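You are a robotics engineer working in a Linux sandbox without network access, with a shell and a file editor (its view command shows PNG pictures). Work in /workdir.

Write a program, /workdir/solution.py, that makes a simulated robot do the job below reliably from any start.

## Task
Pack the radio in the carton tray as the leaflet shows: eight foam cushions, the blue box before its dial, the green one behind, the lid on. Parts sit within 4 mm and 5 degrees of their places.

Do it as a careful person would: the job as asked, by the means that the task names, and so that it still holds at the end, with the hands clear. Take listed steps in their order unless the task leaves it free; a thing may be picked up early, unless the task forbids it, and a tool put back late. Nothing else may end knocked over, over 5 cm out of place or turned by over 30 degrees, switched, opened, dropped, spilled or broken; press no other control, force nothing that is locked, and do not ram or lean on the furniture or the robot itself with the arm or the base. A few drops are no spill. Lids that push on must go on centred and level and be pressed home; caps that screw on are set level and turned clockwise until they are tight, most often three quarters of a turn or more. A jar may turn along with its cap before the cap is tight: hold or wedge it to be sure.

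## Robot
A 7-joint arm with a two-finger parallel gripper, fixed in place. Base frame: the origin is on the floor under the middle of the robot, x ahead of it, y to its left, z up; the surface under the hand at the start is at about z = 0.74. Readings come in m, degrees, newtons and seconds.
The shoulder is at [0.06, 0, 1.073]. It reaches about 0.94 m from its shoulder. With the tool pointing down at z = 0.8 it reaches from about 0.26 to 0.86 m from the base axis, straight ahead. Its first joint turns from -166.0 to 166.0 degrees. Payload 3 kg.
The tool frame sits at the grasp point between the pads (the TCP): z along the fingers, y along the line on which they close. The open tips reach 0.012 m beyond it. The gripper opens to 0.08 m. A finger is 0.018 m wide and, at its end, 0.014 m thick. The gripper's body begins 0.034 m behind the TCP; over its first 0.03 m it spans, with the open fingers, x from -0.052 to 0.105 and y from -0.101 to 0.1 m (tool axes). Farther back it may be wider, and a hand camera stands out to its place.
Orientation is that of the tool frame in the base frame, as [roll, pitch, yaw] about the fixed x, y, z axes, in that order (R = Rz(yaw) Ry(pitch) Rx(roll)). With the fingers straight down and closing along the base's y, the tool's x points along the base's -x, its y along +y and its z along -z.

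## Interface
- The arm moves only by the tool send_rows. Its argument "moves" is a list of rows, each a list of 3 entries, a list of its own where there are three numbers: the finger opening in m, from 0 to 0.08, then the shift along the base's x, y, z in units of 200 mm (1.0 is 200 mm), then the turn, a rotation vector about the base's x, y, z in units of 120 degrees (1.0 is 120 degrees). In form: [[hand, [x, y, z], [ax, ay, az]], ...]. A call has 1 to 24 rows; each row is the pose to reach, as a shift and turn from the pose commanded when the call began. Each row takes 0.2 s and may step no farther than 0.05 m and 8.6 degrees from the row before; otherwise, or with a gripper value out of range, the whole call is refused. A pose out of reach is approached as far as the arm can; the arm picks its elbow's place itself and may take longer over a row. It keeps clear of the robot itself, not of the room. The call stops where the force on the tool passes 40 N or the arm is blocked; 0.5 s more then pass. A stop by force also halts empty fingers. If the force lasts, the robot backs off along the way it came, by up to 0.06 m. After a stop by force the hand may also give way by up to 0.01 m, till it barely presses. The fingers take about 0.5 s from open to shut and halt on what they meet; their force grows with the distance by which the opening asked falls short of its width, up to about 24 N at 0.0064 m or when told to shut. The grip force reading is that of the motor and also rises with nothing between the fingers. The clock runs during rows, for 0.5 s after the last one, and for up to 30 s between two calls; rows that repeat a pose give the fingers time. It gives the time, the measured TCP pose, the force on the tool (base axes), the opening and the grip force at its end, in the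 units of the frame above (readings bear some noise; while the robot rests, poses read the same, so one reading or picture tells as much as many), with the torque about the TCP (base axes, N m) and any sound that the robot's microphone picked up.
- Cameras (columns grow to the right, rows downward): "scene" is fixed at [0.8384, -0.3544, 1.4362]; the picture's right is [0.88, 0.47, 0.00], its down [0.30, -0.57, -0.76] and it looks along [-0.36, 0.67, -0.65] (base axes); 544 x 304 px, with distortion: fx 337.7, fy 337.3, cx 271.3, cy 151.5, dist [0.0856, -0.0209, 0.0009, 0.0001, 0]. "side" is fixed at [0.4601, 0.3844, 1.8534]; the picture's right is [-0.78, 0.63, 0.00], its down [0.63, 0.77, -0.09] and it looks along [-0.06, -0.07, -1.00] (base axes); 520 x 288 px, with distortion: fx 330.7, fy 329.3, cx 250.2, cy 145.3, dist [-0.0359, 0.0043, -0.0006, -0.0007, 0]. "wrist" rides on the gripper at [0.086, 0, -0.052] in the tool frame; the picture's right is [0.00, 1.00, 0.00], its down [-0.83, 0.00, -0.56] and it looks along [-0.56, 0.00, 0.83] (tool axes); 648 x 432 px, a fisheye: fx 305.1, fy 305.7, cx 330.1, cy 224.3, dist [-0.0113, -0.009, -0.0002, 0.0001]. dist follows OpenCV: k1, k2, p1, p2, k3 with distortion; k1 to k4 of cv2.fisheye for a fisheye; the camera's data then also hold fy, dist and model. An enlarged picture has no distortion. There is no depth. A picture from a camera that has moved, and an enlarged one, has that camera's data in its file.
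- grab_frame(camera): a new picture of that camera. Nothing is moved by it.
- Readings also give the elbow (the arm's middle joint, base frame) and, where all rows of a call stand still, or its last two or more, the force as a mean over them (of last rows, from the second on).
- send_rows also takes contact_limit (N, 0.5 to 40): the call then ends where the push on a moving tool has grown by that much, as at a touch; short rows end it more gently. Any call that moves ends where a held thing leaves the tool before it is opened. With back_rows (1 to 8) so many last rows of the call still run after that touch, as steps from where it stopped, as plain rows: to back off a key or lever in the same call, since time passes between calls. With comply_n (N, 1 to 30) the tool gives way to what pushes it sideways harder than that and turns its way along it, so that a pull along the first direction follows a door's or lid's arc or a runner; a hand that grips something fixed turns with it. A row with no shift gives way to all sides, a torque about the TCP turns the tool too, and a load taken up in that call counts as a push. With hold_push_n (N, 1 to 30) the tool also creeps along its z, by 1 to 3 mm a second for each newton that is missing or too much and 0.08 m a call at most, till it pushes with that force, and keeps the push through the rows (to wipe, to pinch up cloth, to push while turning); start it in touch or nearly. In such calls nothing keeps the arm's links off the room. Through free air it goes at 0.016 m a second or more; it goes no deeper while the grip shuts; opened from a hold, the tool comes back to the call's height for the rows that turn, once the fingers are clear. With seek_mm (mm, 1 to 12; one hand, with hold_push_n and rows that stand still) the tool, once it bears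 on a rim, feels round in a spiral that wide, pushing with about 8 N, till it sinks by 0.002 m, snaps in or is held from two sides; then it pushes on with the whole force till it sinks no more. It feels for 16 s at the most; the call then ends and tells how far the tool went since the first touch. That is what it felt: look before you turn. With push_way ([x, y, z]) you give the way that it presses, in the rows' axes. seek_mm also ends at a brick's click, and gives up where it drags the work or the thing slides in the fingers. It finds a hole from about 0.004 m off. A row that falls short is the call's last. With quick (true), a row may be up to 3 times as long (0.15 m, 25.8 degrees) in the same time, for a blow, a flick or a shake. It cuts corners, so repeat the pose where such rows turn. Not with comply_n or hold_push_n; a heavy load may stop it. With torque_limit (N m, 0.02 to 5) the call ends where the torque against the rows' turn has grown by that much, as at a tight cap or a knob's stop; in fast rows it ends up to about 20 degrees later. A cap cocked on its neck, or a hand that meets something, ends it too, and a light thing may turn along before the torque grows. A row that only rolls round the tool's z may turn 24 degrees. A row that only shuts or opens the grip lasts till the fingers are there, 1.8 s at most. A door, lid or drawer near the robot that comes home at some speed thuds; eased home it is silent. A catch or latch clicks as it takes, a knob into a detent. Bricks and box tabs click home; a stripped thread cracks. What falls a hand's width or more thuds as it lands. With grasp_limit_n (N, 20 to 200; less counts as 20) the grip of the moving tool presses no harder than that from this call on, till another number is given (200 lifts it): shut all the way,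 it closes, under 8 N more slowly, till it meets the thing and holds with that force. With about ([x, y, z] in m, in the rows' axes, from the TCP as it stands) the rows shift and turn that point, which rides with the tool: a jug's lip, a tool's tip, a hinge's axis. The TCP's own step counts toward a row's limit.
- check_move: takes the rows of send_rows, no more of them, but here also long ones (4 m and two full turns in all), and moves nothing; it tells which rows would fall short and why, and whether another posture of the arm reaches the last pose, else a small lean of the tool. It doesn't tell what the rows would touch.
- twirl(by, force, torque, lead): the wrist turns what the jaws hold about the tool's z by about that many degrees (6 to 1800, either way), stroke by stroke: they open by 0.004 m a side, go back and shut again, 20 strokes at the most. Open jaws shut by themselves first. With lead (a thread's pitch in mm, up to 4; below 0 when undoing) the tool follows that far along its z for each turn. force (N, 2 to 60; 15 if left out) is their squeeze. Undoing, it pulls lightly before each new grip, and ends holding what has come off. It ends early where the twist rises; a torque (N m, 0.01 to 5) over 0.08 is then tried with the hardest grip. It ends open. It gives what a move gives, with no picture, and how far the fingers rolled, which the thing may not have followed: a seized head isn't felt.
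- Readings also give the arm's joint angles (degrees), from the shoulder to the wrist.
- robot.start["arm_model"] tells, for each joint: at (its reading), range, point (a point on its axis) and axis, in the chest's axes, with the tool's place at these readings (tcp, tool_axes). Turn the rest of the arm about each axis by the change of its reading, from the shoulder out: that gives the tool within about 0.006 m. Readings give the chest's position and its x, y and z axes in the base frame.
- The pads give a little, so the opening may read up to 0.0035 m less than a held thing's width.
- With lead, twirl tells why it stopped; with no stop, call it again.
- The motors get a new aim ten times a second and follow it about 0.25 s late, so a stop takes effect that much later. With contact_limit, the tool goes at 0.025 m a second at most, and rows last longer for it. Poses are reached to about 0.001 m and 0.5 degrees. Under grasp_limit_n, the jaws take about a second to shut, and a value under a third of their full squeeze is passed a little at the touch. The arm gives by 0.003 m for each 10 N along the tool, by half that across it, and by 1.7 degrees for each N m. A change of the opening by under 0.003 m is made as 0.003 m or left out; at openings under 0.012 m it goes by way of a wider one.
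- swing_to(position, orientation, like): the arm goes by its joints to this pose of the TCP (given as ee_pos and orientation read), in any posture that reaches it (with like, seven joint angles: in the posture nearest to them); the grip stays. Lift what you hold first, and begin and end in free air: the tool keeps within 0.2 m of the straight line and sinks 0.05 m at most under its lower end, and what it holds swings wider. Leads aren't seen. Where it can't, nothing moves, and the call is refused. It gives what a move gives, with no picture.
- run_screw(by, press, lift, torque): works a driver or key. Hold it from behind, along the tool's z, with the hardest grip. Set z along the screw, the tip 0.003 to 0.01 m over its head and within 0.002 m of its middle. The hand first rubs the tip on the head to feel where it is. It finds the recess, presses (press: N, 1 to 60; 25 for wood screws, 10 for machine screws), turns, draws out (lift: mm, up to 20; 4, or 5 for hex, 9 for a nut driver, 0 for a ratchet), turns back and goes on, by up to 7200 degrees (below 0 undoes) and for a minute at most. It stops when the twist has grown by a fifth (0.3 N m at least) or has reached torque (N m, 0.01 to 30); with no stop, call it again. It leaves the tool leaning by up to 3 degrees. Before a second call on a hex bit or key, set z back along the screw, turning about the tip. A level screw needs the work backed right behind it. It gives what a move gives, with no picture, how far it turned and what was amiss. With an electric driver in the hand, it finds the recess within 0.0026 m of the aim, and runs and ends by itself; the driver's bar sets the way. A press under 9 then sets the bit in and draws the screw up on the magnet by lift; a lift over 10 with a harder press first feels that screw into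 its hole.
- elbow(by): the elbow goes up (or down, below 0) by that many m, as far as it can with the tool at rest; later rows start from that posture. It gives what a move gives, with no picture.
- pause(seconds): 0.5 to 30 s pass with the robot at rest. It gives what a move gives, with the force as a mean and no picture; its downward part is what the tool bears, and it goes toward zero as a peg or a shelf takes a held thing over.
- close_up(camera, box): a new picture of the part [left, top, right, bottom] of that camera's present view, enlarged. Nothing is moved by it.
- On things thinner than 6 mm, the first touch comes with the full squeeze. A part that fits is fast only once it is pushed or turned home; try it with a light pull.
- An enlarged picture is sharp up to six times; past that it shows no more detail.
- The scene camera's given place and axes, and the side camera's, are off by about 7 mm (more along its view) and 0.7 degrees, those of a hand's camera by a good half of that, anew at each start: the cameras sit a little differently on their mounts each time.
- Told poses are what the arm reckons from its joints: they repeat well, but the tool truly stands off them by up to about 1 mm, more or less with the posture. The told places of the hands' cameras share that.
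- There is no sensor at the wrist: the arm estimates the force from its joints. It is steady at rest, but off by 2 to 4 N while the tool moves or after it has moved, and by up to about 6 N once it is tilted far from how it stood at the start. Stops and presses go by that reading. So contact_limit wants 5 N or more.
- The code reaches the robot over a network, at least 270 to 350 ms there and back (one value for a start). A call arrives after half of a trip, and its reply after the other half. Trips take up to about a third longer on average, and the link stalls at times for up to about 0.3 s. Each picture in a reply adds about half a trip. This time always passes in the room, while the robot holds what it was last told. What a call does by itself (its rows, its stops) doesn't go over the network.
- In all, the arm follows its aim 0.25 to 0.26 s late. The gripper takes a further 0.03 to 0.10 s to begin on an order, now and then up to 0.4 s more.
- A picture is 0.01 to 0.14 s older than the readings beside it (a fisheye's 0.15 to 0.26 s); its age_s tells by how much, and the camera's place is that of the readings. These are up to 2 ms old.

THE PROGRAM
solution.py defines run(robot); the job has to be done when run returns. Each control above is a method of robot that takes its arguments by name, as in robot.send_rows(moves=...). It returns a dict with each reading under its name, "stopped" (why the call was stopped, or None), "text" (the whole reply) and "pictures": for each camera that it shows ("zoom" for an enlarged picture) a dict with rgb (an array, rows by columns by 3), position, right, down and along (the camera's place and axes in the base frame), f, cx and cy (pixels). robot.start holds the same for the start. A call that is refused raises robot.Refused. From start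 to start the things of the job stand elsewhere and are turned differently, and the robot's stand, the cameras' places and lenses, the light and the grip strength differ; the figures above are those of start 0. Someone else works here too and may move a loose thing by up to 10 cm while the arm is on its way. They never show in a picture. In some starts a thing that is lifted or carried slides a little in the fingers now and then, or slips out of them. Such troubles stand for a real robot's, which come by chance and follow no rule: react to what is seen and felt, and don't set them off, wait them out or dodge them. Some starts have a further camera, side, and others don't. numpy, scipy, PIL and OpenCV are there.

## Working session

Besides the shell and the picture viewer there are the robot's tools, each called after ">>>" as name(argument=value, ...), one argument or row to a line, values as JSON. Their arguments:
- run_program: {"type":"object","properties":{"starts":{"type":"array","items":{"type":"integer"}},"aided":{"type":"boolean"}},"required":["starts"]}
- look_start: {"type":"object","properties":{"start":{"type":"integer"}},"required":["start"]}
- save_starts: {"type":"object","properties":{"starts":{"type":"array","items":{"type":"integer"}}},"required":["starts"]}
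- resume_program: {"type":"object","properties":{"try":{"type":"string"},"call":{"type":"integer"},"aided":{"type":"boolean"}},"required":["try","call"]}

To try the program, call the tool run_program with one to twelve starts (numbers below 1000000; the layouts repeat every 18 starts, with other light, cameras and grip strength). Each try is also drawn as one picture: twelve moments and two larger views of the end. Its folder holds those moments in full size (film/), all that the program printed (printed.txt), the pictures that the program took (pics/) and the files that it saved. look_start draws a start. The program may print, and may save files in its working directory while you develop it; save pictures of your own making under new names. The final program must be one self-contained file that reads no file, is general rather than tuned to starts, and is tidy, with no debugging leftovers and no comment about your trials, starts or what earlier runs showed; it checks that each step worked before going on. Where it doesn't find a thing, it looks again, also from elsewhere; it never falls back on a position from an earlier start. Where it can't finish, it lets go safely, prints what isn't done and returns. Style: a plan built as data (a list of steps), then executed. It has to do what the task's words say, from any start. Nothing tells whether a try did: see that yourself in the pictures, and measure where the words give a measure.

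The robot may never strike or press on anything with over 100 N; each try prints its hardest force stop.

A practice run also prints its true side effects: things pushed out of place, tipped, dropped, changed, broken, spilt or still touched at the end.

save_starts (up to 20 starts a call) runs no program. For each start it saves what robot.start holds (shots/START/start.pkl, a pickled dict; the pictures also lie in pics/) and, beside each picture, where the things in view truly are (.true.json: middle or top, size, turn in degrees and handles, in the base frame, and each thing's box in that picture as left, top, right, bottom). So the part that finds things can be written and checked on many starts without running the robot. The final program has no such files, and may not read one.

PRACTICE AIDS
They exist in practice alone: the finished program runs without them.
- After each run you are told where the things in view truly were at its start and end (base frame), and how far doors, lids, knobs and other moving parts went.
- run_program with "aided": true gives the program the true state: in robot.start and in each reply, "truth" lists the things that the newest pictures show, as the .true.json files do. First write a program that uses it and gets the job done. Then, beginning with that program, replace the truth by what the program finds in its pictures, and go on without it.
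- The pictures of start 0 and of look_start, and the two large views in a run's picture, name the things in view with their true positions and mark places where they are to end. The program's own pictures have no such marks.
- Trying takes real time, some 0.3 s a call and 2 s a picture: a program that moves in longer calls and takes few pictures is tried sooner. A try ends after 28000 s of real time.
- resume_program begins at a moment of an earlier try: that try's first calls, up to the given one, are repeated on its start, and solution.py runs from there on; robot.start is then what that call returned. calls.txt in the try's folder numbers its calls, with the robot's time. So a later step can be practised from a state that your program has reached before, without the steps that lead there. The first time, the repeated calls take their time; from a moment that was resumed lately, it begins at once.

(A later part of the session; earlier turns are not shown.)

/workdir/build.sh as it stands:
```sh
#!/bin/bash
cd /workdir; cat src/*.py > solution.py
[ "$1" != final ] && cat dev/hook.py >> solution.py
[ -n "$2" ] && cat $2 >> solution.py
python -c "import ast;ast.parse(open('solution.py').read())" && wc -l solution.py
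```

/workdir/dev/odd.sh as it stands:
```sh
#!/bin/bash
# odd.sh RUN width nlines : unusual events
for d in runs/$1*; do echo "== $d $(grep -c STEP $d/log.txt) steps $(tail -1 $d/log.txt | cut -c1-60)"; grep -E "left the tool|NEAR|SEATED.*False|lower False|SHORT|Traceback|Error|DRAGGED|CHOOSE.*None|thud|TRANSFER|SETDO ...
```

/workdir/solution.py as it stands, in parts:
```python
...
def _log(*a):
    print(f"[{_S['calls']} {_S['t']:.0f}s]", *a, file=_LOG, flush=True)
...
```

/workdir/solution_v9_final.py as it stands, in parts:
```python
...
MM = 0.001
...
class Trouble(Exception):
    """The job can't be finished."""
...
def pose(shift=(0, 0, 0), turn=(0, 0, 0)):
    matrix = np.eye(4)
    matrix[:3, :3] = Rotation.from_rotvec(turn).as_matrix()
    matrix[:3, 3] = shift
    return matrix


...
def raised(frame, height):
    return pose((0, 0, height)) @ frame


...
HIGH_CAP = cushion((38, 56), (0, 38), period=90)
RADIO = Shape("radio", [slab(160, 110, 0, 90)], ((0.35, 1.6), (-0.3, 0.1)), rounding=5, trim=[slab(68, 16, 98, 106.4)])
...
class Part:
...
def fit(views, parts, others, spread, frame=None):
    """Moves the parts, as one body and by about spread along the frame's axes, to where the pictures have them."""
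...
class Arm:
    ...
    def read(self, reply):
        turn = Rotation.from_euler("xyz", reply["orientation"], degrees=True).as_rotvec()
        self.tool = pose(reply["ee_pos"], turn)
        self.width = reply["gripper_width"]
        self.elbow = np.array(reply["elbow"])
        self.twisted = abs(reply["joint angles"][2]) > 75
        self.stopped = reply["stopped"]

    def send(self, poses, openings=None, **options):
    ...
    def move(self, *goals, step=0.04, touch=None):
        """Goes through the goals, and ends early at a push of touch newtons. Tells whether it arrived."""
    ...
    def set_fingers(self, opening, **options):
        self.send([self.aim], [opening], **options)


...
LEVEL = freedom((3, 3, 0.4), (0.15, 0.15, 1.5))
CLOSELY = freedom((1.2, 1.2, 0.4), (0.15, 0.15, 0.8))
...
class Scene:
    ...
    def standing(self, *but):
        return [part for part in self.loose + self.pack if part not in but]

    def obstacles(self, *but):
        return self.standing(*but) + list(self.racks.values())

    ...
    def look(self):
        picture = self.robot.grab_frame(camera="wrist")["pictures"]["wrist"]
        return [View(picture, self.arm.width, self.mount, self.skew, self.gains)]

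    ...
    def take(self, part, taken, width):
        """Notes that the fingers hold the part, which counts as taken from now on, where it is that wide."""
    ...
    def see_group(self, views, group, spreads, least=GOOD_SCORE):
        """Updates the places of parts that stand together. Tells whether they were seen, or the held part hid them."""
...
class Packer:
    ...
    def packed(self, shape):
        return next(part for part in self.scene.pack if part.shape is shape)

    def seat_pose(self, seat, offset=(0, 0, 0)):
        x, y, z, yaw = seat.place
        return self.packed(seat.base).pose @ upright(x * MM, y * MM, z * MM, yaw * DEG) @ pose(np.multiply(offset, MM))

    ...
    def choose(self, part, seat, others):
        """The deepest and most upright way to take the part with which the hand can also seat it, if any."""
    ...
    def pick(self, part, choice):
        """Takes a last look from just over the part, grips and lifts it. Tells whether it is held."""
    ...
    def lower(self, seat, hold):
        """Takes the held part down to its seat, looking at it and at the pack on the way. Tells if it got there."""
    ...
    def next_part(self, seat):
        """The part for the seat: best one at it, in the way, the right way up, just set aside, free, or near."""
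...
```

>>> run_program(
  starts=[1313,1208,2048,2002,2003,2004,2005,2006],
  aided=true,
)

```text
start 1313: the program ran to its end; ended at 1280 s after 527 calls; force stops 0; side effects: none; picture: runs/084_start1313/film.png
truly, at the start (base frame, m): shallow carton tray middle [0.521, 0.489, 0.757], turned -9.0 degrees; foam cushion cap middle [0.106, 0.692, 0.777], turned -53.0 degrees; foam cushion cap middle [0.161, 0.618, 0.777], turned 37.0 degrees; foam cushion cap middle [0.216, 0.545, 0.777], turned 127.0 degrees; foam cushion cap middle [0.296, 0.605, 0.777], turned -143.0 degrees; foam cushion cap middle [0.241, 0.678, 0.777], turned 169.0 degrees; foam cushion cap middle [0.186, 0.752, 0.777], turned -97.0 degrees; foam cushion cap middle [0.321, 0.738, 0.777], turned -5.0 degrees; foam cushion cap middle [0.376, 0.665, 0.777], turned 81.0 degrees; red table radio middle [0.588, 0.209, 0.802], turned -53.0 degrees; blue lead box middle [0.659, 0.114, 0.811], turned 37.0 degrees; green aerial box middle [0.685, 0.079, 0.811], turned 37.0 degrees; carton lid with a handle middle [0.755, 0.285, 0.773], turned -53.0 degrees; board for the radio middle [0.701, 0.233, 0.755], turned -53.0 degrees
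truly, at the end (base frame, m): shallow carton tray middle [0.521, 0.489, 0.757], turned -8.0 degrees; foam cushion cap middle [0.585, 0.434, 0.772], turned 82.0 degrees; foam cushion cap middle [0.444, 0.454, 0.772], turned -8.0 degrees; foam cushion cap middle [0.457, 0.544, 0.772], turned -98.0 degrees; foam cushion cap middle [0.598, 0.524, 0.772], turned 172.0 degrees; foam cushion cap middle [0.597, 0.524, 0.842], turned 102.0 degrees; foam cushion cap middle [0.458, 0.543, 0.842], turned 28.0 degrees; foam cushion cap middle [0.584, 0.434, 0.842], turned 94.0 degrees; foam cushion cap middle [0.445, 0.454, 0.842], turned 57.0 degrees; red table radio middle [0.521, 0.489, 0.815], turned -8.0 degrees; blue lead box middle [0.513, 0.424, 0.804], turned -8.0 degrees; green aerial box middle [0.53, 0.552, 0.804], turned -8.0 degrees; carton lid with a handle middle [0.52, 0.488, 0.872], turned 172.0 degrees; board for the radio middle [0.701, 0.233, 0.755], turned -53.0 degrees; leaflet for the packed radio middle [0.716, 0.665, 0.873], turned -44.0 degrees

start 1208: the program ran to its end; ended at 805 s after 354 calls; force stops 0; side effects: none; picture: runs/084_start1208/film.png
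truly, at the start (base frame, m): shallow carton tray middle [0.655, 0.389, 0.757], turned -29.0 degrees; foam cushion cap middle [0.236, 0.566, 0.777], turned -48.0 degrees; foam cushion cap middle [0.298, 0.498, 0.777], turned 42.0 degrees; foam cushion cap middle [0.36, 0.43, 0.777], turned 132.0 degrees; foam cushion cap middle [0.434, 0.497, 0.777], turned -138.0 degrees; foam cushion cap middle [0.372, 0.565, 0.777], turned 174.0 degrees; foam cushion cap middle [0.31, 0.633, 0.777], turned -92.0 degrees; foam cushion cap middle [0.445, 0.633, 0.777], turned 0.0 degrees; foam cushion cap middle [0.507, 0.565, 0.777], turned 87.0 degrees; red table radio middle [0.693, 0.085, 0.802], turned -11.0 degrees; blue lead box middle [0.794, -0.016, 0.811], turned 43.0 degrees; green aerial box middle [0.824, -0.049, 0.811], turned 43.0 degrees; carton lid with a handle middle [0.873, 0.164, 0.773], turned -47.0 degrees
truly, at the end (base frame, m): shallow carton tray middle [0.655, 0.389, 0.757], turned -28.0 degrees; foam cushion cap middle [0.697, 0.315, 0.772], turned 62.0 degrees; foam cushion cap middle [0.571, 0.381, 0.772], turned -28.0 degrees; foam cushion cap middle [0.614, 0.462, 0.772], turned -118.0 degrees; foam cushion cap middle [0.739, 0.396, 0.772], turned 152.0 degrees; foam cushion cap middle [0.739, 0.395, 0.842], turned -175.0 degrees; foam cushion cap middle [0.615, 0.461, 0.842], turned -67.0 degrees; foam cushion cap middle [0.697, 0.315, 0.842], turned 102.0 degrees; foam cushion cap middle [0.573, 0.381, 0.842], turned 27.0 degrees; red table radio middle [0.656, 0.388, 0.815], turned -28.0 degrees; blue lead box middle [0.625, 0.331, 0.804], turned -29.0 degrees; green aerial box middle [0.686, 0.445, 0.804], turned -28.0 degrees; carton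 lid with a handle middle [0.654, 0.386, 0.872], turned -28.0 degrees; board for the radio middle [0.824, 0.106, 0.755], turned -47.0 degrees; leaflet for the packed radio middle [0.814, 0.564, 0.873], turned -44.0 degrees

start 2048: the program ran to its end; ended at 756 s after 340 calls; force stops 0; side effects: none; picture: runs/084_start2048/film.png
truly, at the start (base frame, m): shallow carton tray middle [0.512, 0.435, 0.757], turned 136.0 degrees; foam cushion cap middle [0.089, 0.585, 0.777], turned -38.0 degrees; foam cushion cap middle [0.161, 0.528, 0.777], turned 52.0 degrees; foam cushion cap middle [0.234, 0.472, 0.777], turned 142.0 degrees; foam cushion cap middle [0.296, 0.55, 0.777], turned -128.0 degrees; foam cushion cap middle [0.223, 0.607, 0.777], turned -176.0 degrees; foam cushion cap middle [0.15, 0.664, 0.777], turned -82.0 degrees; foam cushion cap middle [0.284, 0.686, 0.777], turned 10.0 degrees; foam cushion cap middle [0.357, 0.629, 0.777], turned 96.0 degrees; red table radio middle [0.571, 0.156, 0.802], turned -50.0 degrees; blue lead box middle [0.647, 0.065, 0.811], turned 40.0 degrees; green aerial box middle [0.676, 0.032, 0.811], turned 40.0 degrees; carton lid with a handle middle [0.734, 0.243, 0.773], turned -50.0 degrees; board for foam cushions middle [0.235, 0.623, 0.744], turned -38.0 degrees; leaflet for the packed radio middle [0.691, 0.611, 0.873], turned -48.0 degrees
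truly, at the end (base frame, m): shallow carton tray middle [0.511, 0.436, 0.757], turned 138.0 degrees; foam cushion cap middle [0.532, 0.354, 0.772], turned 48.0 degrees; foam cushion cap middle [0.428, 0.45, 0.772], turned -42.0 degrees; foam cushion cap middle [0.49, 0.518, 0.772], turned -132.0 degrees; foam cushion cap middle [0.595, 0.422, 0.772], turned 138.0 degrees; foam cushion cap middle [0.43, 0.451, 0.842], turned -10.0 degrees; foam cushion cap middle [0.534, 0.355, 0.842], turned 106.0 degrees; foam cushion cap middle [0.491, 0.518, 0.842], turned -95.0 degrees; foam cushion cap middle [0.594, 0.423, 0.842], turned -167.0 degrees; red table radio middle [0.512, 0.436, 0.815], turned 138.0 degrees; blue lead box middle [0.554, 0.485, 0.804], turned 138.0 degrees; green aerial box middle [0.467, 0.389, 0.804], turned 137.0 degrees; carton lid with a handle middle [0.511, 0.437, 0.872], turned 138.0 degrees; board for foam cushions middle [0.235, 0.623, 0.744], turned -38.0 degrees; leaflet for the packed radio middle [0.691, 0.611, 0.873], turned -48.0 degrees; board for the radio middle [0.683, 0.187, 0.755], turned -50.0 degrees

start 2002: the program ran to its end; ended at 887 s after 345 calls; force stops 0; side effects: none; picture: runs/084_start2002/film.png
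truly, at the start (base frame, m): shallow carton tray middle [0.579, 0.498, 0.757], turned -44.0 degrees; foam cushion cap middle [0.188, 0.628, 0.777], turned -41.0 degrees; foam cushion cap middle [0.257, 0.568, 0.777], turned 49.0 degrees; foam cushion cap middle [0.326, 0.507, 0.777], turned 139.0 degrees; foam cushion cap middle [0.392, 0.582, 0.777], turned -131.0 degrees; foam cushion cap middle [0.323, 0.643, 0.777], turned -179.0 degrees; foam cushion cap middle [0.254, 0.703, 0.777], turned -85.0 degrees; foam cushion cap middle [0.389, 0.718, 0.777], turned 7.0 degrees; foam cushion cap middle [0.458, 0.657, 0.777], turned 93.0 degrees; red table radio middle [0.681, 0.18, 0.802], turned 132.0 degrees; blue lead box middle [0.76, 0.109, 0.811], turned 47.0 degrees; green aerial box middle [0.792, 0.079, 0.811], turned 47.0 degrees; carton lid with a handle middle [0.859, 0.262, 0.773], turned -26.0 degrees; board for foam cushions middle [0.336, 0.658, 0.744], turned -41.0 degrees
truly, at the end (base frame, m): shallow carton tray middle [0.581, 0.5, 0.757], turned -44.0 degrees; foam cushion cap middle [0.599, 0.418, 0.772], turned 46.0 degrees; foam cushion cap middle [0.498, 0.516, 0.772], turned -44.0 degrees; foam cushion cap middle [0.562, 0.582, 0.772], turned -134.0 degrees; foam cushion cap middle [0.663, 0.483, 0.772], turned 136.0 degrees; foam cushion cap middle [0.498, 0.516, 0.842], turned -44.0 degrees; foam cushion cap middle [0.662, 0.483, 0.842], turned 67.0 degrees; foam cushion cap middle [0.599, 0.419, 0.842], turned 66.0 degrees; foam cushion cap middle [0.489, 0.588, 0.77], turned 139.0 degrees; red table radio middle [0.58, 0.5, 0.815], turned -44.0 degrees; blue lead box middle [0.536, 0.454, 0.804], turned 136.0 degrees; green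 aerial box middle [0.625, 0.546, 0.804], turned 136.0 degrees; carton lid with a handle middle [0.859, 0.262, 0.773], turned -26.0 degrees; leaflet for the packed radio middle [0.741, 0.691, 0.873], turned -45.0 degrees; board for foam cushions middle [0.336, 0.658, 0.744], turned -41.0 degrees
Stopped because the cushion can't be gripped where it is. Not done: high cushion 4, lid

start 2003: the program ran to its end; ended at 869 s after 374 calls; force stops 0; side effects: none; picture: runs/084_start2003/film.png
truly, at the start (base frame, m): shallow carton tray middle [0.569, 0.313, 0.757], turned -24.0 degrees; foam cushion cap middle [0.176, 0.44, 0.777], turned -35.0 degrees; foam cushion cap middle [0.251, 0.387, 0.777], turned 55.0 degrees; foam cushion cap middle [0.326, 0.334, 0.777], turned 145.0 degrees; foam cushion cap middle [0.384, 0.416, 0.777], turned -125.0 degrees; foam cushion cap middle [0.308, 0.469, 0.777], turned -173.0 degrees; foam cushion cap middle [0.233, 0.522, 0.777], turned -79.0 degrees; foam cushion cap middle [0.366, 0.55, 0.777], turned 13.0 degrees; foam cushion cap middle [0.441, 0.498, 0.777], turned 99.0 degrees; red table radio middle [0.6, 0.021, 0.802], turned -45.0 degrees; blue lead box middle [0.684, -0.062, 0.811], turned 45.0 degrees; green aerial box middle [0.715, -0.093, 0.811], turned 45.0 degrees; carton lid with a handle middle [0.754, 0.122, 0.773], turned -45.0 degrees; board for the radio middle [0.708, 0.062, 0.755], turned -45.0 degrees
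truly, at the end (base frame, m): shallow carton tray middle [0.571, 0.311, 0.757], turned -25.0 degrees; foam cushion cap middle [0.616, 0.24, 0.772], turned 65.0 degrees; foam cushion cap middle [0.487, 0.299, 0.772], turned -25.0 degrees; foam cushion cap middle [0.525, 0.382, 0.772], turned -115.0 degrees; foam cushion cap middle [0.654, 0.323, 0.772], turned 155.0 degrees; foam cushion cap middle [0.617, 0.241, 0.842], turned 124.0 degrees; foam cushion cap middle [0.526, 0.381, 0.842], turned -75.0 degrees; foam cushion cap middle [0.654, 0.323, 0.842], turned -160.0 degrees; foam cushion cap middle [0.489, 0.299, 0.842], turned 20.0 degrees; red table radio middle [0.572, 0.311, 0.815], turned -24.0 degrees; blue lead box middle [0.543, 0.252, 0.804], turned -25.0 degrees; green aerial box middle [0.597, 0.37, 0.804], turned -25.0 degrees; carton lid with a handle middle [0.571, 0.311, 0.872], turned -24.0 degrees; board for the radio middle [0.708, 0.062, 0.755], turned -45.0 degrees; leaflet for the packed radio middle [0.74, 0.5, 0.873], turned -44.0 degrees

start 2004: the program ran to its end; ended at 934 s after 394 calls; force stops 0; side effects: none; picture: runs/084_start2004/film.png
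truly, at the start (base frame, m): shallow carton tray middle [0.46, 0.366, 0.757], turned -88.0 degrees; foam cushion cap middle [0.093, 0.628, 0.777], turned -49.0 degrees; foam cushion cap middle [0.153, 0.559, 0.777], turned 41.0 degrees; foam cushion cap middle [0.213, 0.49, 0.777], turned 131.0 degrees; foam cushion cap middle [0.289, 0.555, 0.777], turned -139.0 degrees; foam cushion cap middle [0.228, 0.625, 0.777], turned 173.0 degrees; foam cushion cap middle [0.168, 0.694, 0.777], turned -93.0 degrees; foam cushion cap middle [0.304, 0.69, 0.777], turned -1.0 degrees; foam cushion cap middle [0.364, 0.621, 0.777], turned 85.0 degrees; red table radio middle [0.59, 0.133, 0.802], turned -61.0 degrees; blue lead box middle [0.677, 0.034, 0.811], turned 39.0 degrees; green aerial box middle [0.704, 0.0, 0.811], turned 39.0 degrees; carton lid with a handle middle [0.766, 0.21, 0.773], turned -51.0 degrees; board for foam cushions middle [0.243, 0.638, 0.744], turned -49.0 degrees
truly, at the end (base frame, m): shallow carton tray middle [0.459, 0.363, 0.757], turned -87.0 degrees; foam cushion cap middle [0.417, 0.29, 0.772], turned 3.0 degrees; foam cushion cap middle [0.409, 0.431, 0.772], turned -87.0 degrees; foam cushion cap middle [0.501, 0.436, 0.772], turned -177.0 degrees; foam cushion cap middle [0.509, 0.295, 0.772], turned 93.0 degrees; foam cushion cap middle [0.418, 0.29, 0.842], turned 41.0 degrees; foam cushion cap middle [0.501, 0.436, 0.842], turned -135.0 degrees; foam cushion cap middle [0.508, 0.295, 0.842], turned 140.0 degrees; foam cushion cap middle [0.41, 0.43, 0.842], turned -41.0 degrees; red table radio middle [0.459, 0.363, 0.815], turned -87.0 degrees; blue lead box middle [0.395, 0.359, 0.804], turned 93.0 degrees; green aerial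 box middle [0.523, 0.366, 0.804], turned 93.0 degrees; carton lid with a handle middle [0.459, 0.362, 0.872], turned 93.0 degrees; board for the radio middle [0.714, 0.155, 0.755], turned -51.0 degrees; leaflet for the packed radio middle [0.679, 0.624, 0.873], turned -45.0 degrees

start 2005: the program ran to its end; ended at 832 s after 360 calls; force stops 0; side effects: none; picture: runs/084_start2005/film.png
truly, at the start (base frame, m): shallow carton tray middle [0.612, 0.395, 0.757], turned 29.0 degrees; foam cushion cap middle [0.258, 0.552, 0.777], turned -37.0 degrees; foam cushion cap middle [0.332, 0.496, 0.777], turned 53.0 degrees; foam cushion cap middle [0.405, 0.441, 0.777], turned 143.0 degrees; foam cushion cap middle [0.465, 0.52, 0.777], turned -127.0 degrees; foam cushion cap middle [0.392, 0.576, 0.777], turned -175.0 degrees; foam cushion cap middle [0.319, 0.631, 0.777], turned -81.0 degrees; foam cushion cap middle [0.452, 0.655, 0.777], turned 11.0 degrees; foam cushion cap middle [0.526, 0.6, 0.777], turned 97.0 degrees; red table radio middle [0.766, 0.1, 0.802], turned -50.0 degrees; blue lead box middle [0.842, 0.01, 0.811], turned 40.0 degrees; green aerial box middle [0.87, -0.024, 0.811], turned 40.0 degrees; carton lid with a handle middle [0.927, 0.187, 0.773], turned -50.0 degrees
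truly, at the end (base frame, m): shallow carton tray middle [0.613, 0.396, 0.757], turned 30.0 degrees; foam cushion cap middle [0.528, 0.401, 0.772], turned -60.0 degrees; foam cushion cap middle [0.652, 0.471, 0.772], turned -150.0 degrees; foam cushion cap middle [0.574, 0.321, 0.772], turned 30.0 degrees; foam cushion cap middle [0.697, 0.391, 0.772], turned 120.0 degrees; foam cushion cap middle [0.697, 0.393, 0.842], turned 175.0 degrees; foam cushion cap middle [0.53, 0.402, 0.842], turned -25.0 degrees; foam cushion cap middle [0.652, 0.471, 0.842], turned -100.0 degrees; foam cushion cap middle [0.575, 0.323, 0.842], turned 67.0 degrees; red table radio middle [0.613, 0.397, 0.815], turned 30.0 degrees; blue lead box middle [0.646, 0.34, 0.804], turned 30.0 degrees; green aerial box middle [0.58, 0.451, 0.804], turned 30.0 degrees; carton lid with a handle middle [0.613, 0.397, 0.872], turned 29.0 degrees; board for foam cushions middle [0.404, 0.592, 0.744], turned -37.0 degrees; leaflet for the packed radio middle [0.858, 0.57, 0.873], turned -45.0 degrees

start 2006: the program ran to its end; ended at 883 s after 380 calls; force stops 0; side effects: none; picture: runs/084_start2006/film.png
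truly, at the start (base frame, m): shallow carton tray middle [0.523, 0.368, 0.757], turned 124.0 degrees; foam cushion cap middle [0.054, 0.572, 0.777], turned -41.0 degrees; foam cushion cap middle [0.123, 0.511, 0.777], turned 49.0 degrees; foam cushion cap middle [0.192, 0.451, 0.777], turned 139.0 degrees; foam cushion cap middle [0.258, 0.526, 0.777], turned -131.0 degrees; foam cushion cap middle [0.189, 0.587, 0.777], turned -179.0 degrees; foam cushion cap middle [0.119, 0.647, 0.777], turned -85.0 degrees; foam cushion cap middle [0.255, 0.662, 0.777], turned 7.0 degrees; foam cushion cap middle [0.324, 0.601, 0.777], turned 93.0 degrees; red table radio middle [0.566, 0.09, 0.802], turned -50.0 degrees; blue lead box middle [0.642, 0.0, 0.811], turned 40.0 degrees; green aerial box middle [0.671, -0.034, 0.811], turned 40.0 degrees; carton lid with a handle middle [0.729, 0.177, 0.773], turned -50.0 degrees; board for foam cushions middle [0.202, 0.602, 0.744], turned -41.0 degrees; leaflet for the packed radio middle [0.623, 0.6, 0.873], turned -46.0 degrees
truly, at the end (base frame, m): shallow carton tray middle [0.524, 0.369, 0.757], turned 124.0 degrees; foam cushion cap middle [0.526, 0.284, 0.772], turned 34.0 degrees; foam cushion cap middle [0.447, 0.402, 0.772], turned -56.0 degrees; foam cushion cap middle [0.523, 0.453, 0.772], turned -146.0 degrees; foam cushion cap middle [0.602, 0.336, 0.772], turned 124.0 degrees; foam cushion cap middle [0.448, 0.403, 0.842], turned -17.0 degrees; foam cushion cap middle [0.526, 0.286, 0.842], turned 76.0 degrees; foam cushion cap middle [0.523, 0.453, 0.842], turned -99.0 degrees; foam cushion cap middle [0.601, 0.337, 0.842], turned 175.0 degrees; red table radio middle [0.524, 0.37, 0.815], turned 124.0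 degrees; blue lead box middle [0.578, 0.404, 0.804], turned 124.0 degrees; green aerial box middle [0.471, 0.332, 0.804], turned 124.0 degrees; carton lid with a handle middle [0.524, 0.369, 0.872], turned 124.0 degrees; leaflet for the packed radio middle [0.623, 0.6, 0.873], turned -46.0 degrees; board for foam cushions middle [0.202, 0.602, 0.744], turned -41.0 degrees; board for the radio middle [0.678, 0.121, 0.755], turned -50.0 degrees
```

```bash
cd /workdir; R=$(ls runs | tail -1 | cut -c1-3); dev/odd.sh $R 170 30 | grep -v -E "STOP row 1: the held thing left the tool.* 80[0-9]\.[0-9]?\].*w 0.04"
```

```text
== runs/084_start1208 15 steps [352 803s] END real 1112 cpu 82
[352 803s] SCORE low 1.0/0,0.8/0,1.0/0,0.5/0 high 1.3,2.2,0.9,2.4 radio 1.4/0 blue  0.9/1 green 1.5/0 lid 3.2/0
== runs/084_start1313 22 steps [525 1279s] END real 1607 cpu 188
[249 576s] lower False [-0.1 -0.  44.9][ 0.  -0.1 -0.1] [-1.1  0.9  0.6]
[253 582s] lower False [ 0.1 -0.2 44.6][ 0.  -0.1 -0.1] [-0.7 -0.6 -0.1]
[253 582s] SETDOWN [587.6 209.5 750. ] lean 5 head -61
[287 679s] NEAR [587. 210. 766.] []
[332 799s] lower False [-0.1 -0.3 45.5][ 0.  -0.2  0.2] [-0.1 -0.3  1.1]
[336 804s] lower False [ 0.1 -0.3 45.2][ 0.  -0.2  0.2] [-1.6 -1.8  0.6]
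[336 804s] SETDOWN [378.6 664.3 750. ] lean 0 head -103
[358 856s] NEAR [379. 664. 766.] []
[371 895s] STOP row 1: the held thing left the tool [238.7 676.2 802. ] F [-0.8, -0.1, 2.1] w 0.046
[397 955s] STOP row 4: the held thing left the tool [182.9 753.  837.5] F [-1.1, -1.0, -0.5] w 0.0475
[403 968s] FINDPACK [519.7 489.4 756.8]
[409 991s] NEAR [184. 752. 812.] [('foam c', [185, 751, 777], 90)]
[428 1048s] lower False [ 0.4 -0.1 44.8][-0.1  0.1  0.1] [ 0.8 -1.1 -0.3]
[432 1054s] lower False [-0.1  0.4 45. ][-0.1  0.1  0.1] [ 0.7 -0.2 -0.9]
[432 1054s] SETDOWN [378.6 664.3 750. ] lean 0 head -103
[454 1104s] NEAR [379. 664. 766.] []
[467 1144s] STOP row 1: the held thing left the tool [161.  764.7 802. ] F [0.8, -0.5, 0.1] w 0.0467
[483 1181s] TUCK [(90, [np.float64(2.3)])]
[525 1279s] SCORE low 0.5/0,0.8/0,0.5/0,0.8/0 high 1.0,1.7,1.0,1.0 radio 0.0/0 blue  1.3/0 green 1.4/0 lid 1.4/0
== runs/084_start2002 15 steps [343 885s] END real 1195 cpu 152
[215 512s] STOP row 7: the held thing left the tool [473.2 605.  857.1] F [1.7, 0.8, -2.1] w 0.0479
[221 524s] FINDPACK [580.8 500.5 756.8]
[228 545s] NEAR [473. 607. 831.] [('foam c', [498, 516, 772], 0), ('foam c', [562, 582, 772], 0), ('foam c', [486, 587, 771], 100)]
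[244 591s] STOP row 7: the held thing left the tool [422.4 578.8 857. ] F [0.1, 0.5, -1.3] w 0.0482
[250 604s] FINDPACK [580.7 500.5 756.8]
[257 626s] NEAR [421. 580. 832.] [('foam c', [498, 516, 772], 0), ('foam c', [400, 563, 770], 130), ('foam c', [489, 588, 770], 100)]
[342 865s] CHOOSE high (-70.1, 45.1, 52, 270) None
[342 865s] DRAGGED from high [488.9 588.2 770.4] tilt 14
[342 865s] DRAGGED to False [488.9 588.2 770.4] lean 10
[342 865s] PRINT Stopped because the cushion can't be gripped where it is. Not done: high cushion 4, lid
[343 885s] SCORE low 1.2/0,0.4/0,0.5/0,1.3/0,72.3/3T100 high 0.2,2.2,1.8 radio 1.0/0 blue  0.8/0 green 1.4/0 lid 379.1/18
== runs/084_start2003 16 steps [372 868s] END real 1118 cpu 92
[284 657s] NEAR [367. 549. 777.] [('foam c', [311, 492, 777], 90)]
[372 868s] SCORE low 0.8/0,0.5/0,1.3/0,0.9/0 high 2.0,1.7,0.8,1.8 radio 1.0/1 blue  0.6/0 green 1.5/0 lid 0.0/1
== runs/084_start2004 17 steps [392 932s] END real 1186 cpu 103
[68 181s] STOP row 4: the held thing left the tool [218.6 468.7 834.1] F [-2.3, 2.1, 3.0] w 0.0
[74 193s] FINDPACK [460.4 362.8 756.8]
[80 210s] NEAR [214. 489. 812.] [('foam c', [153, 559, 777], 0), ('foam c', [206, 470, 777], 0)]
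[254 603s] NEAR [364. 621. 778.] [('foam c', [304, 690, 777], 90), ('foam c', [289, 568, 777], 90)]
[392 932s] SCORE low 0.5/0,0.7/0,0.5/0,0.7/0 high 1.3,0.4,0.8,1.6 radio 0.0/0 blue  1.1/0 green 1.0/0 lid 1.0/0
== runs/084_start2005 15 steps [358 830s] END real 1139 cpu 85
[323 750s] CHOOSE lid (0, 0, 85.5, 0) None
[323 750s] DRAGGED from lid [927.6 187.9 761.1] tilt 0
[327 764s] DRAGGED to True [827.8 192.8 761.1] lean 15
[358 830s] SCORE low 0.9/0,0.7/0,0.7/0,0.9/0 high 1.4,2.2,0.6,2.4 radio 1.0/0 blue  0.7/0 green 1.4/0 lid 1.0/1
== runs/084_start2006 16 steps [378 882s] END real 1175 cpu 99
[218 500s] STOP row 1: the held thing left the tool [323.8 600.2 811.5] F [0.8, 0.6, 0.4] w 0.048
[224 512s] FINDPACK [525.4 369.1 756.8]
[231 532s] NEAR [325. 602. 786.] [('foam c', [255, 662, 777], 90), ('foam c', [324, 601, 777], 90)]
[341 793s] TUCK [(90, [np.float64(2.0)])]
[378 882s] SCORE low 0.7/0,0.9/0,0.9/0,0.4/0 high 2.0,1.6,0.8,1.4 radio 1.0/0 blue  1.4/0 green 1.1/0 lid 0.0/0
== runs/084_start2048 14 steps [338 755s] END real 1027 cpu 81
[338 755s] SCORE low 1.1/0,0.9/0,1.1/0,0.9/0 high 3.0,1.2,2.0,0.6 radio 1.0/0 blue  0.9/0 green 1.4/1 lid 1.0/0
```

```bash
cd /workdir; cp src_v9/*.py src/; ./build.sh final; cmp solution.py solution_v9_final.py; cat > dev/rel2.py <<'E'
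def _truth(packer):
    T=packer.scene.robot.grab_frame(camera='scene').get('truth') or []
    return [(x['name'][:4],np.array(x['centre'])*1000,x['tilt']) for x in T if x['name'][:4] in('foam','red ') and x['centre'][2]>0.79]
def _release(packer, seat, hold, variant, peek):
    scene, arm = packer.scene, packer.arm
    def tool_for(along, across):
        tool = packer.seat_pose(seat, (across, along, 0) if hold.heading else (along, across, 0)) @ scene.grip
        return raised(tool, arm.aim[2, 3] - tool[2, 3])
    arm.loaded=False; notes=[]
    def note():
        if arm.stopped and 'left' not in arm.stopped: notes.append('STOP40')
    w0=arm.width/MM; u=lambda w: -10*(1-w/hold.width)
    if variant in 'AC':
        widths=np.linspace(w0,48,7); lag=variant=='C'
        tools=[tool_for(-0.5,u(w)-0.3*lag) for w in widths]
        arm.move(tools[0],step=0.001); note()
        arm.send(np.repeat(tools[:-1] if lag else tools[1:],4,axis=0),np.repeat(widths[1:]*MM,4)); note(); notes.append(f'w{arm.width*1000:.0f}'); notes.append(peek())
        arm.move(tool_for(2.5,-1.4),step=0.001); note()
        arm.send([arm.aim]*12,np.repeat([52,56,62],4)*MM); note()
        arm.move(tool_for(2.5,3.8),tool_for(2.5,0),step=0.001); note()
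    if variant=='F':
        arm.move(raised(tool_for(0.3,u(w0)),-1.5*MM),step=0.001); note()
        arm.set_fingers(58*MM); note(); notes.append(f'w{arm.width*1000:.0f}'); notes.append(peek())
        arm.move(tool_for(0.3,1.8),tool_for(0.3,0),step=0.001); note()
    return notes
def _exp(packer, seat):
    scene, arm = packer.scene, packer.arm
    part = packer.next_part(seat)
    while not part: part = packer.next_part(seat)
    choice = packer.choose(part, seat, scene.obstacles(part)); hold = choice.hold
    packer.pick(part, choice); packer.lower(seat, hold)
    for n in range(CYCLES):
        variant=VARIANTS[n%len(VARIANTS)]; here=packer.seat_pose(seat)[:3,3]*1000+(0,0,28)
        mine=lambda T: min([t for t in T if t[0]=='foam'] or [('',np.zeros(3),0)],key=lambda t:norm(t[1]-here))
        def peek():
            t=mine(_truth(packer)); return f'tilt{abs(t[2]-90)}'
        B=_truth(packer); notes=_release(packer,seat,hold,variant,peek if PEEK else lambda:''); arm.set_fingers(68*MM); A=_truth(packer); m=mine(A)
        moves=[f'{b[0][0]}{min(norm(a[1]-b[1]) for a in A):.0f}' for b in B if b is not mine(B)]
        r=[a for a in A if a[0]=='red '][0]; F=packer.packed(RADIO).pose; e=abs(F[:3,:3].T@(m[1]-r[1]))[:2]-(70,45)
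        _log('REL',variant,n,*notes,*moves,'off',e.round(0),abs(m[2]-90))
        if norm(e)>6 or abs(m[2]-90)>12: break
        scene.held=None; arm.move(raised(arm.aim,0.05)); part=Part(HIGH_CAP,packer.seat_pose(seat)); scene.loose.append(part)
        views=scene.look(); scene.see_group(views,scene.pack+[part],(CLOSELY,LEVEL)); part.pose=fit(views,[part],scene.standing(part),CLOSELY).parts[0].pose
        out=pose(np.multiply((-5.5,0,0) if hold.heading else (0,-5.5,0),MM)); part.pose=part.pose@out
        arm.move(part.pose@choice.grip); arm.set_fingers(0); scene.take(part,Part(HIGH_CAP,part.pose),0.056); arm.loaded=False
        if arm.width<0.01: break
        arm.move(raised(arm.aim,0.046))
        if not packer.lower(seat,hold): break
    raise Trouble('dev')
E
cat > dev/x6.py <<'E'
exec(open('/workdir/dev/rel2.py').read())
RESUME='/workdir/runs/080_start1313/state13.pkl'; CYCLES=14; VARIANTS='F'; PEEK=True
_S['override']={'high cushion 4':_exp}
E
./build.sh dev dev/x6.py
```

```text
1529 solution.py
1689 solution.py
```

>>> resume_program(
  try="runs/080_start1313",
  call=290,
  aided=true,
)

```text
start 1313: the program ran to its end; ended at 1088 s after 262 calls; force stops 0; side effects: none; picture: runs/085_start1313/film.png
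truly, at the start (base frame, m): shallow carton tray middle [0.521, 0.489, 0.757], turned -9.0 degrees; foam cushion cap middle [0.106, 0.692, 0.777], turned -53.0 degrees; foam cushion cap middle [0.161, 0.618, 0.777], turned 37.0 degrees; foam cushion cap middle [0.216, 0.545, 0.777], turned 127.0 degrees; foam cushion cap middle [0.296, 0.605, 0.777], turned -143.0 degrees; foam cushion cap middle [0.241, 0.678, 0.777], turned 169.0 degrees; foam cushion cap middle [0.186, 0.752, 0.777], turned -97.0 degrees; foam cushion cap middle [0.321, 0.738, 0.777], turned -5.0 degrees; foam cushion cap middle [0.376, 0.665, 0.777], turned 81.0 degrees; red table radio middle [0.588, 0.209, 0.802], turned -53.0 degrees; blue lead box middle [0.659, 0.114, 0.811], turned 37.0 degrees; green aerial box middle [0.685, 0.079, 0.811], turned 37.0 degrees; carton lid with a handle middle [0.755, 0.285, 0.773], turned -53.0 degrees; board for the radio middle [0.701, 0.233, 0.755], turned -53.0 degrees
truly, at the end (base frame, m): shallow carton tray middle [0.52, 0.486, 0.757], turned -7.0 degrees; foam cushion cap middle [0.585, 0.432, 0.772], turned 83.0 degrees; foam cushion cap middle [0.444, 0.449, 0.772], turned -7.0 degrees; foam cushion cap middle [0.456, 0.54, 0.772], turned -97.0 degrees; foam cushion cap middle [0.596, 0.521, 0.842], turned 150.0 degrees; foam cushion cap middle [0.46, 0.752, 0.772], turned 116.0 degrees; foam cushion cap middle [0.585, 0.432, 0.842], turned 143.0 degrees; foam cushion cap middle [0.446, 0.449, 0.842], turned 138.0 degrees; red table radio middle [0.521, 0.485, 0.815], turned -7.0 degrees; blue lead box middle [0.512, 0.422, 0.804], turned -7.0 degrees; green aerial box middle [0.529, 0.549, 0.804], turned -7.0 degrees; carton lid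 with a handle middle [0.755, 0.285, 0.773], turned -53.0 degrees; leaflet for the packed radio middle [0.716, 0.665, 0.873], turned -44.0 degrees; board for foam cushions middle [0.257, 0.69, 0.744], turned -53.0 degrees
Stopped because dev. Not done: high cushion 4, tuck in the cushions, lid
```

```bash
cd /workdir; R=$(ls runs | tail -1); grep -E "REL|STOP|END|Error|lower False" runs/$R/log.txt | cut -c1-130
```

```text
[25 735s] REL F 0 w58 tilt7 f0 f0 f0 r0 off [-0. -0.] 0
[42 760s] REL F 1 w58 tilt7 f0 f0 f1 r0 off [ 1. -0.] 0
[59 786s] REL F 2 w58 tilt7 f0 f0 f0 r1 off [ 1. -0.] 0
[76 811s] REL F 3 w58 tilt7 f0 f0 f0 r0 off [ 1. -0.] 0
[93 836s] REL F 4 w58 tilt7 f0 f0 f1 r0 off [ 0. -1.] 0
[110 862s] REL F 5 w58 tilt6 f1 f0 f1 r1 off [ 1. -1.] 0
[127 887s] REL F 6 w58 tilt6 f0 f0 f1 r0 off [ 1. -0.] 0
[144 912s] REL F 7 w58 tilt7 f0 f0 f0 r0 off [ 1. -0.] 0
[161 937s] REL F 8 w58 tilt7 f0 f0 f1 r0 off [-0.  0.] 0
[178 963s] REL F 9 w58 tilt1 f0 f0 f0 r0 off [ 0. -1.] 0
[195 988s] REL F 10 w58 tilt7 f0 f0 f0 r1 off [0. 0.] 0
[212 1014s] REL F 11 w58 tilt7 f0 f0 f1 r0 off [0. 0.] 0
[229 1039s] REL F 12 w58 tilt7 f0 f0 f0 r0 off [0. 1.] 0
[246 1064s] REL F 13 w58 tilt8 f1 f0 f0 r0 off [ 1. -1.] 0
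[257 1081s] STOP row 1: touch [452.5 547.9 866.7] F [-2.5, 1.1, -0.4] w 0.0251
[260 1086s] END real 844 cpu 16
```

```bash
cd /workdir && ls && wc -l src/*.py && cat dev/rel2.py && cat dev/x6.py && cat build.sh
```

```text
build.sh
dev
pics
runs
shots
solution.py
solution_v6_final.py
solution_v7_final.py
solution_v8_final.py
solution_v9_final.py
src
src_v1
src_v2
src_v3
src_v4
src_v5
src_v6
src_v7
src_v8
src_v9
start0
v
  107 src/10_base.py
  135 src/20_shapes.py
  346 src/30_vision.py
  142 src/40_arm.py
  290 src/50_scene.py
  509 src/60_steps.py
 1529 total
def _truth(packer):
    T=packer.scene.robot.grab_frame(camera='scene').get('truth') or []
    return [(x['name'][:4],np.array(x['centre'])*1000,x['tilt']) for x in T if x['name'][:4] in('foam','red ') and x['centre'][2]>0.79]
def _release(packer, seat, hold, variant, peek):
    scene, arm = packer.scene, packer.arm
    def tool_for(along, across):
        tool = packer.seat_pose(seat, (across, along, 0) if hold.heading else (along, across, 0)) @ scene.grip
        return raised(tool, arm.aim[2, 3] - tool[2, 3])
    arm.loaded=False; notes=[]
    def note():
        if arm.stopped and 'left' not in arm.stopped: notes.append('STOP40')
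    w0=arm.width/MM; u=lambda w: -10*(1-w/hold.width)
    if variant in 'AC':
        widths=np.linspace(w0,48,7); lag=variant=='C'
        tools=[tool_for(-0.5,u(w)-0.3*lag) for w in widths]
        arm.move(tools[0],step=0.001); note()
        arm.send(np.repeat(tools[:-1] if lag else tools[1:],4,axis=0),np.repeat(widths[1:]*MM,4)); note(); notes.append(f'w{arm.width*1000:.0f}'); notes.append(peek())
        arm.move(tool_for(2.5,-1.4),step=0.001); note()
        arm.send([arm.aim]*12,np.repeat([52,56,62],4)*MM); note()
        arm.move(tool_for(2.5,3.8),tool_for(2.5,0),step=0.001); note()
    if variant=='F':
        arm.move(raised(tool_for(0.3,u(w0)),-1.5*MM),step=0.001); note()
        arm.set_fingers(58*MM); note(); notes.append(f'w{arm.width*1000:.0f}'); notes.append(peek())
        arm.move(tool_for(0.3,1.8),tool_for(0.3,0),step=0.001); note()
    return notes
def _exp(packer, seat):
    scene, arm = packer.scene, packer.arm
    part = packer.next_part(seat)
    while not part: part = packer.next_part(seat)
    choice = packer.choose(part, seat, scene.obstacles(part)); hold = choice.hold
    packer.pick(part, choice); packer.lower(seat, hold)
    for n in range(CYCLES):
        variant=VARIANTS[n%len(VARIANTS)]; here=packer.seat_pose(seat)[:3,3]*1000+(0,0,28)
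        mine=lambda T: min([t for t in T if t[0]=='foam'] or [('',np.zeros(3),0)],key=lambda t:norm(t[1]-here))
        def peek():
            t=mine(_truth(packer)); return f'tilt{abs(t[2]-90)}'
        B=_truth(packer); notes=_release(packer,seat,hold,variant,peek if PEEK else lambda:''); arm.set_fingers(68*MM); A=_truth(packer); m=mine(A)
        moves=[f'{b[0][0]}{min(norm(a[1]-b[1]) for a in A):.0f}' for b in B if b is not mine(B)]
        r=[a for a in A if a[0]=='red '][0]; F=packer.packed(RADIO).pose; e=abs(F[:3,:3].T@(m[1]-r[1]))[:2]-(70,45)
        _log('REL',variant,n,*notes,*moves,'off',e.round(0),abs(m[2]-90))
        if norm(e)>6 or abs(m[2]-90)>12: break
        scene.held=None; arm.move(raised(arm.aim,0.05)); part=Part(HIGH_CAP,packer.seat_pose(seat)); scene.loose.append(part)
        views=scene.look(); scene.see_group(views,scene.pack+[part],(CLOSELY,LEVEL)); part.pose=fit(views,[part],scene.standing(part),CLOSELY).parts[0].pose
        out=pose(np.multiply((-5.5,0,0) if hold.heading else (0,-5.5,0),MM)); part.pose=part.pose@out
        arm.move(part.pose@choice.grip); arm.set_fingers(0); scene.take(part,Part(HIGH_CAP,part.pose),0.056); arm.loaded=False
        if arm.width<0.01: break
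        arm.move(raised(arm.aim,0.046))
        if not packer.lower(seat,hold): break
    raise Trouble('dev')
exec(open('/workdir/dev/rel2.py').read())
RESUME='/workdir/runs/080_start1313/state13.pkl'; CYCLES=14; VARIANTS='F'; PEEK=True
_S['override']={'high cushion 4':_exp}
#!/bin/bash
cd /workdir; cat src/*.py > solution.py
[ "$1" != final ] && cat dev/hook.py >> solution.py
[ -n "$2" ] && cat $2 >> solution.py
python -c "import ast;ast.parse(open('solution.py').read())" && wc -l solution.py
```

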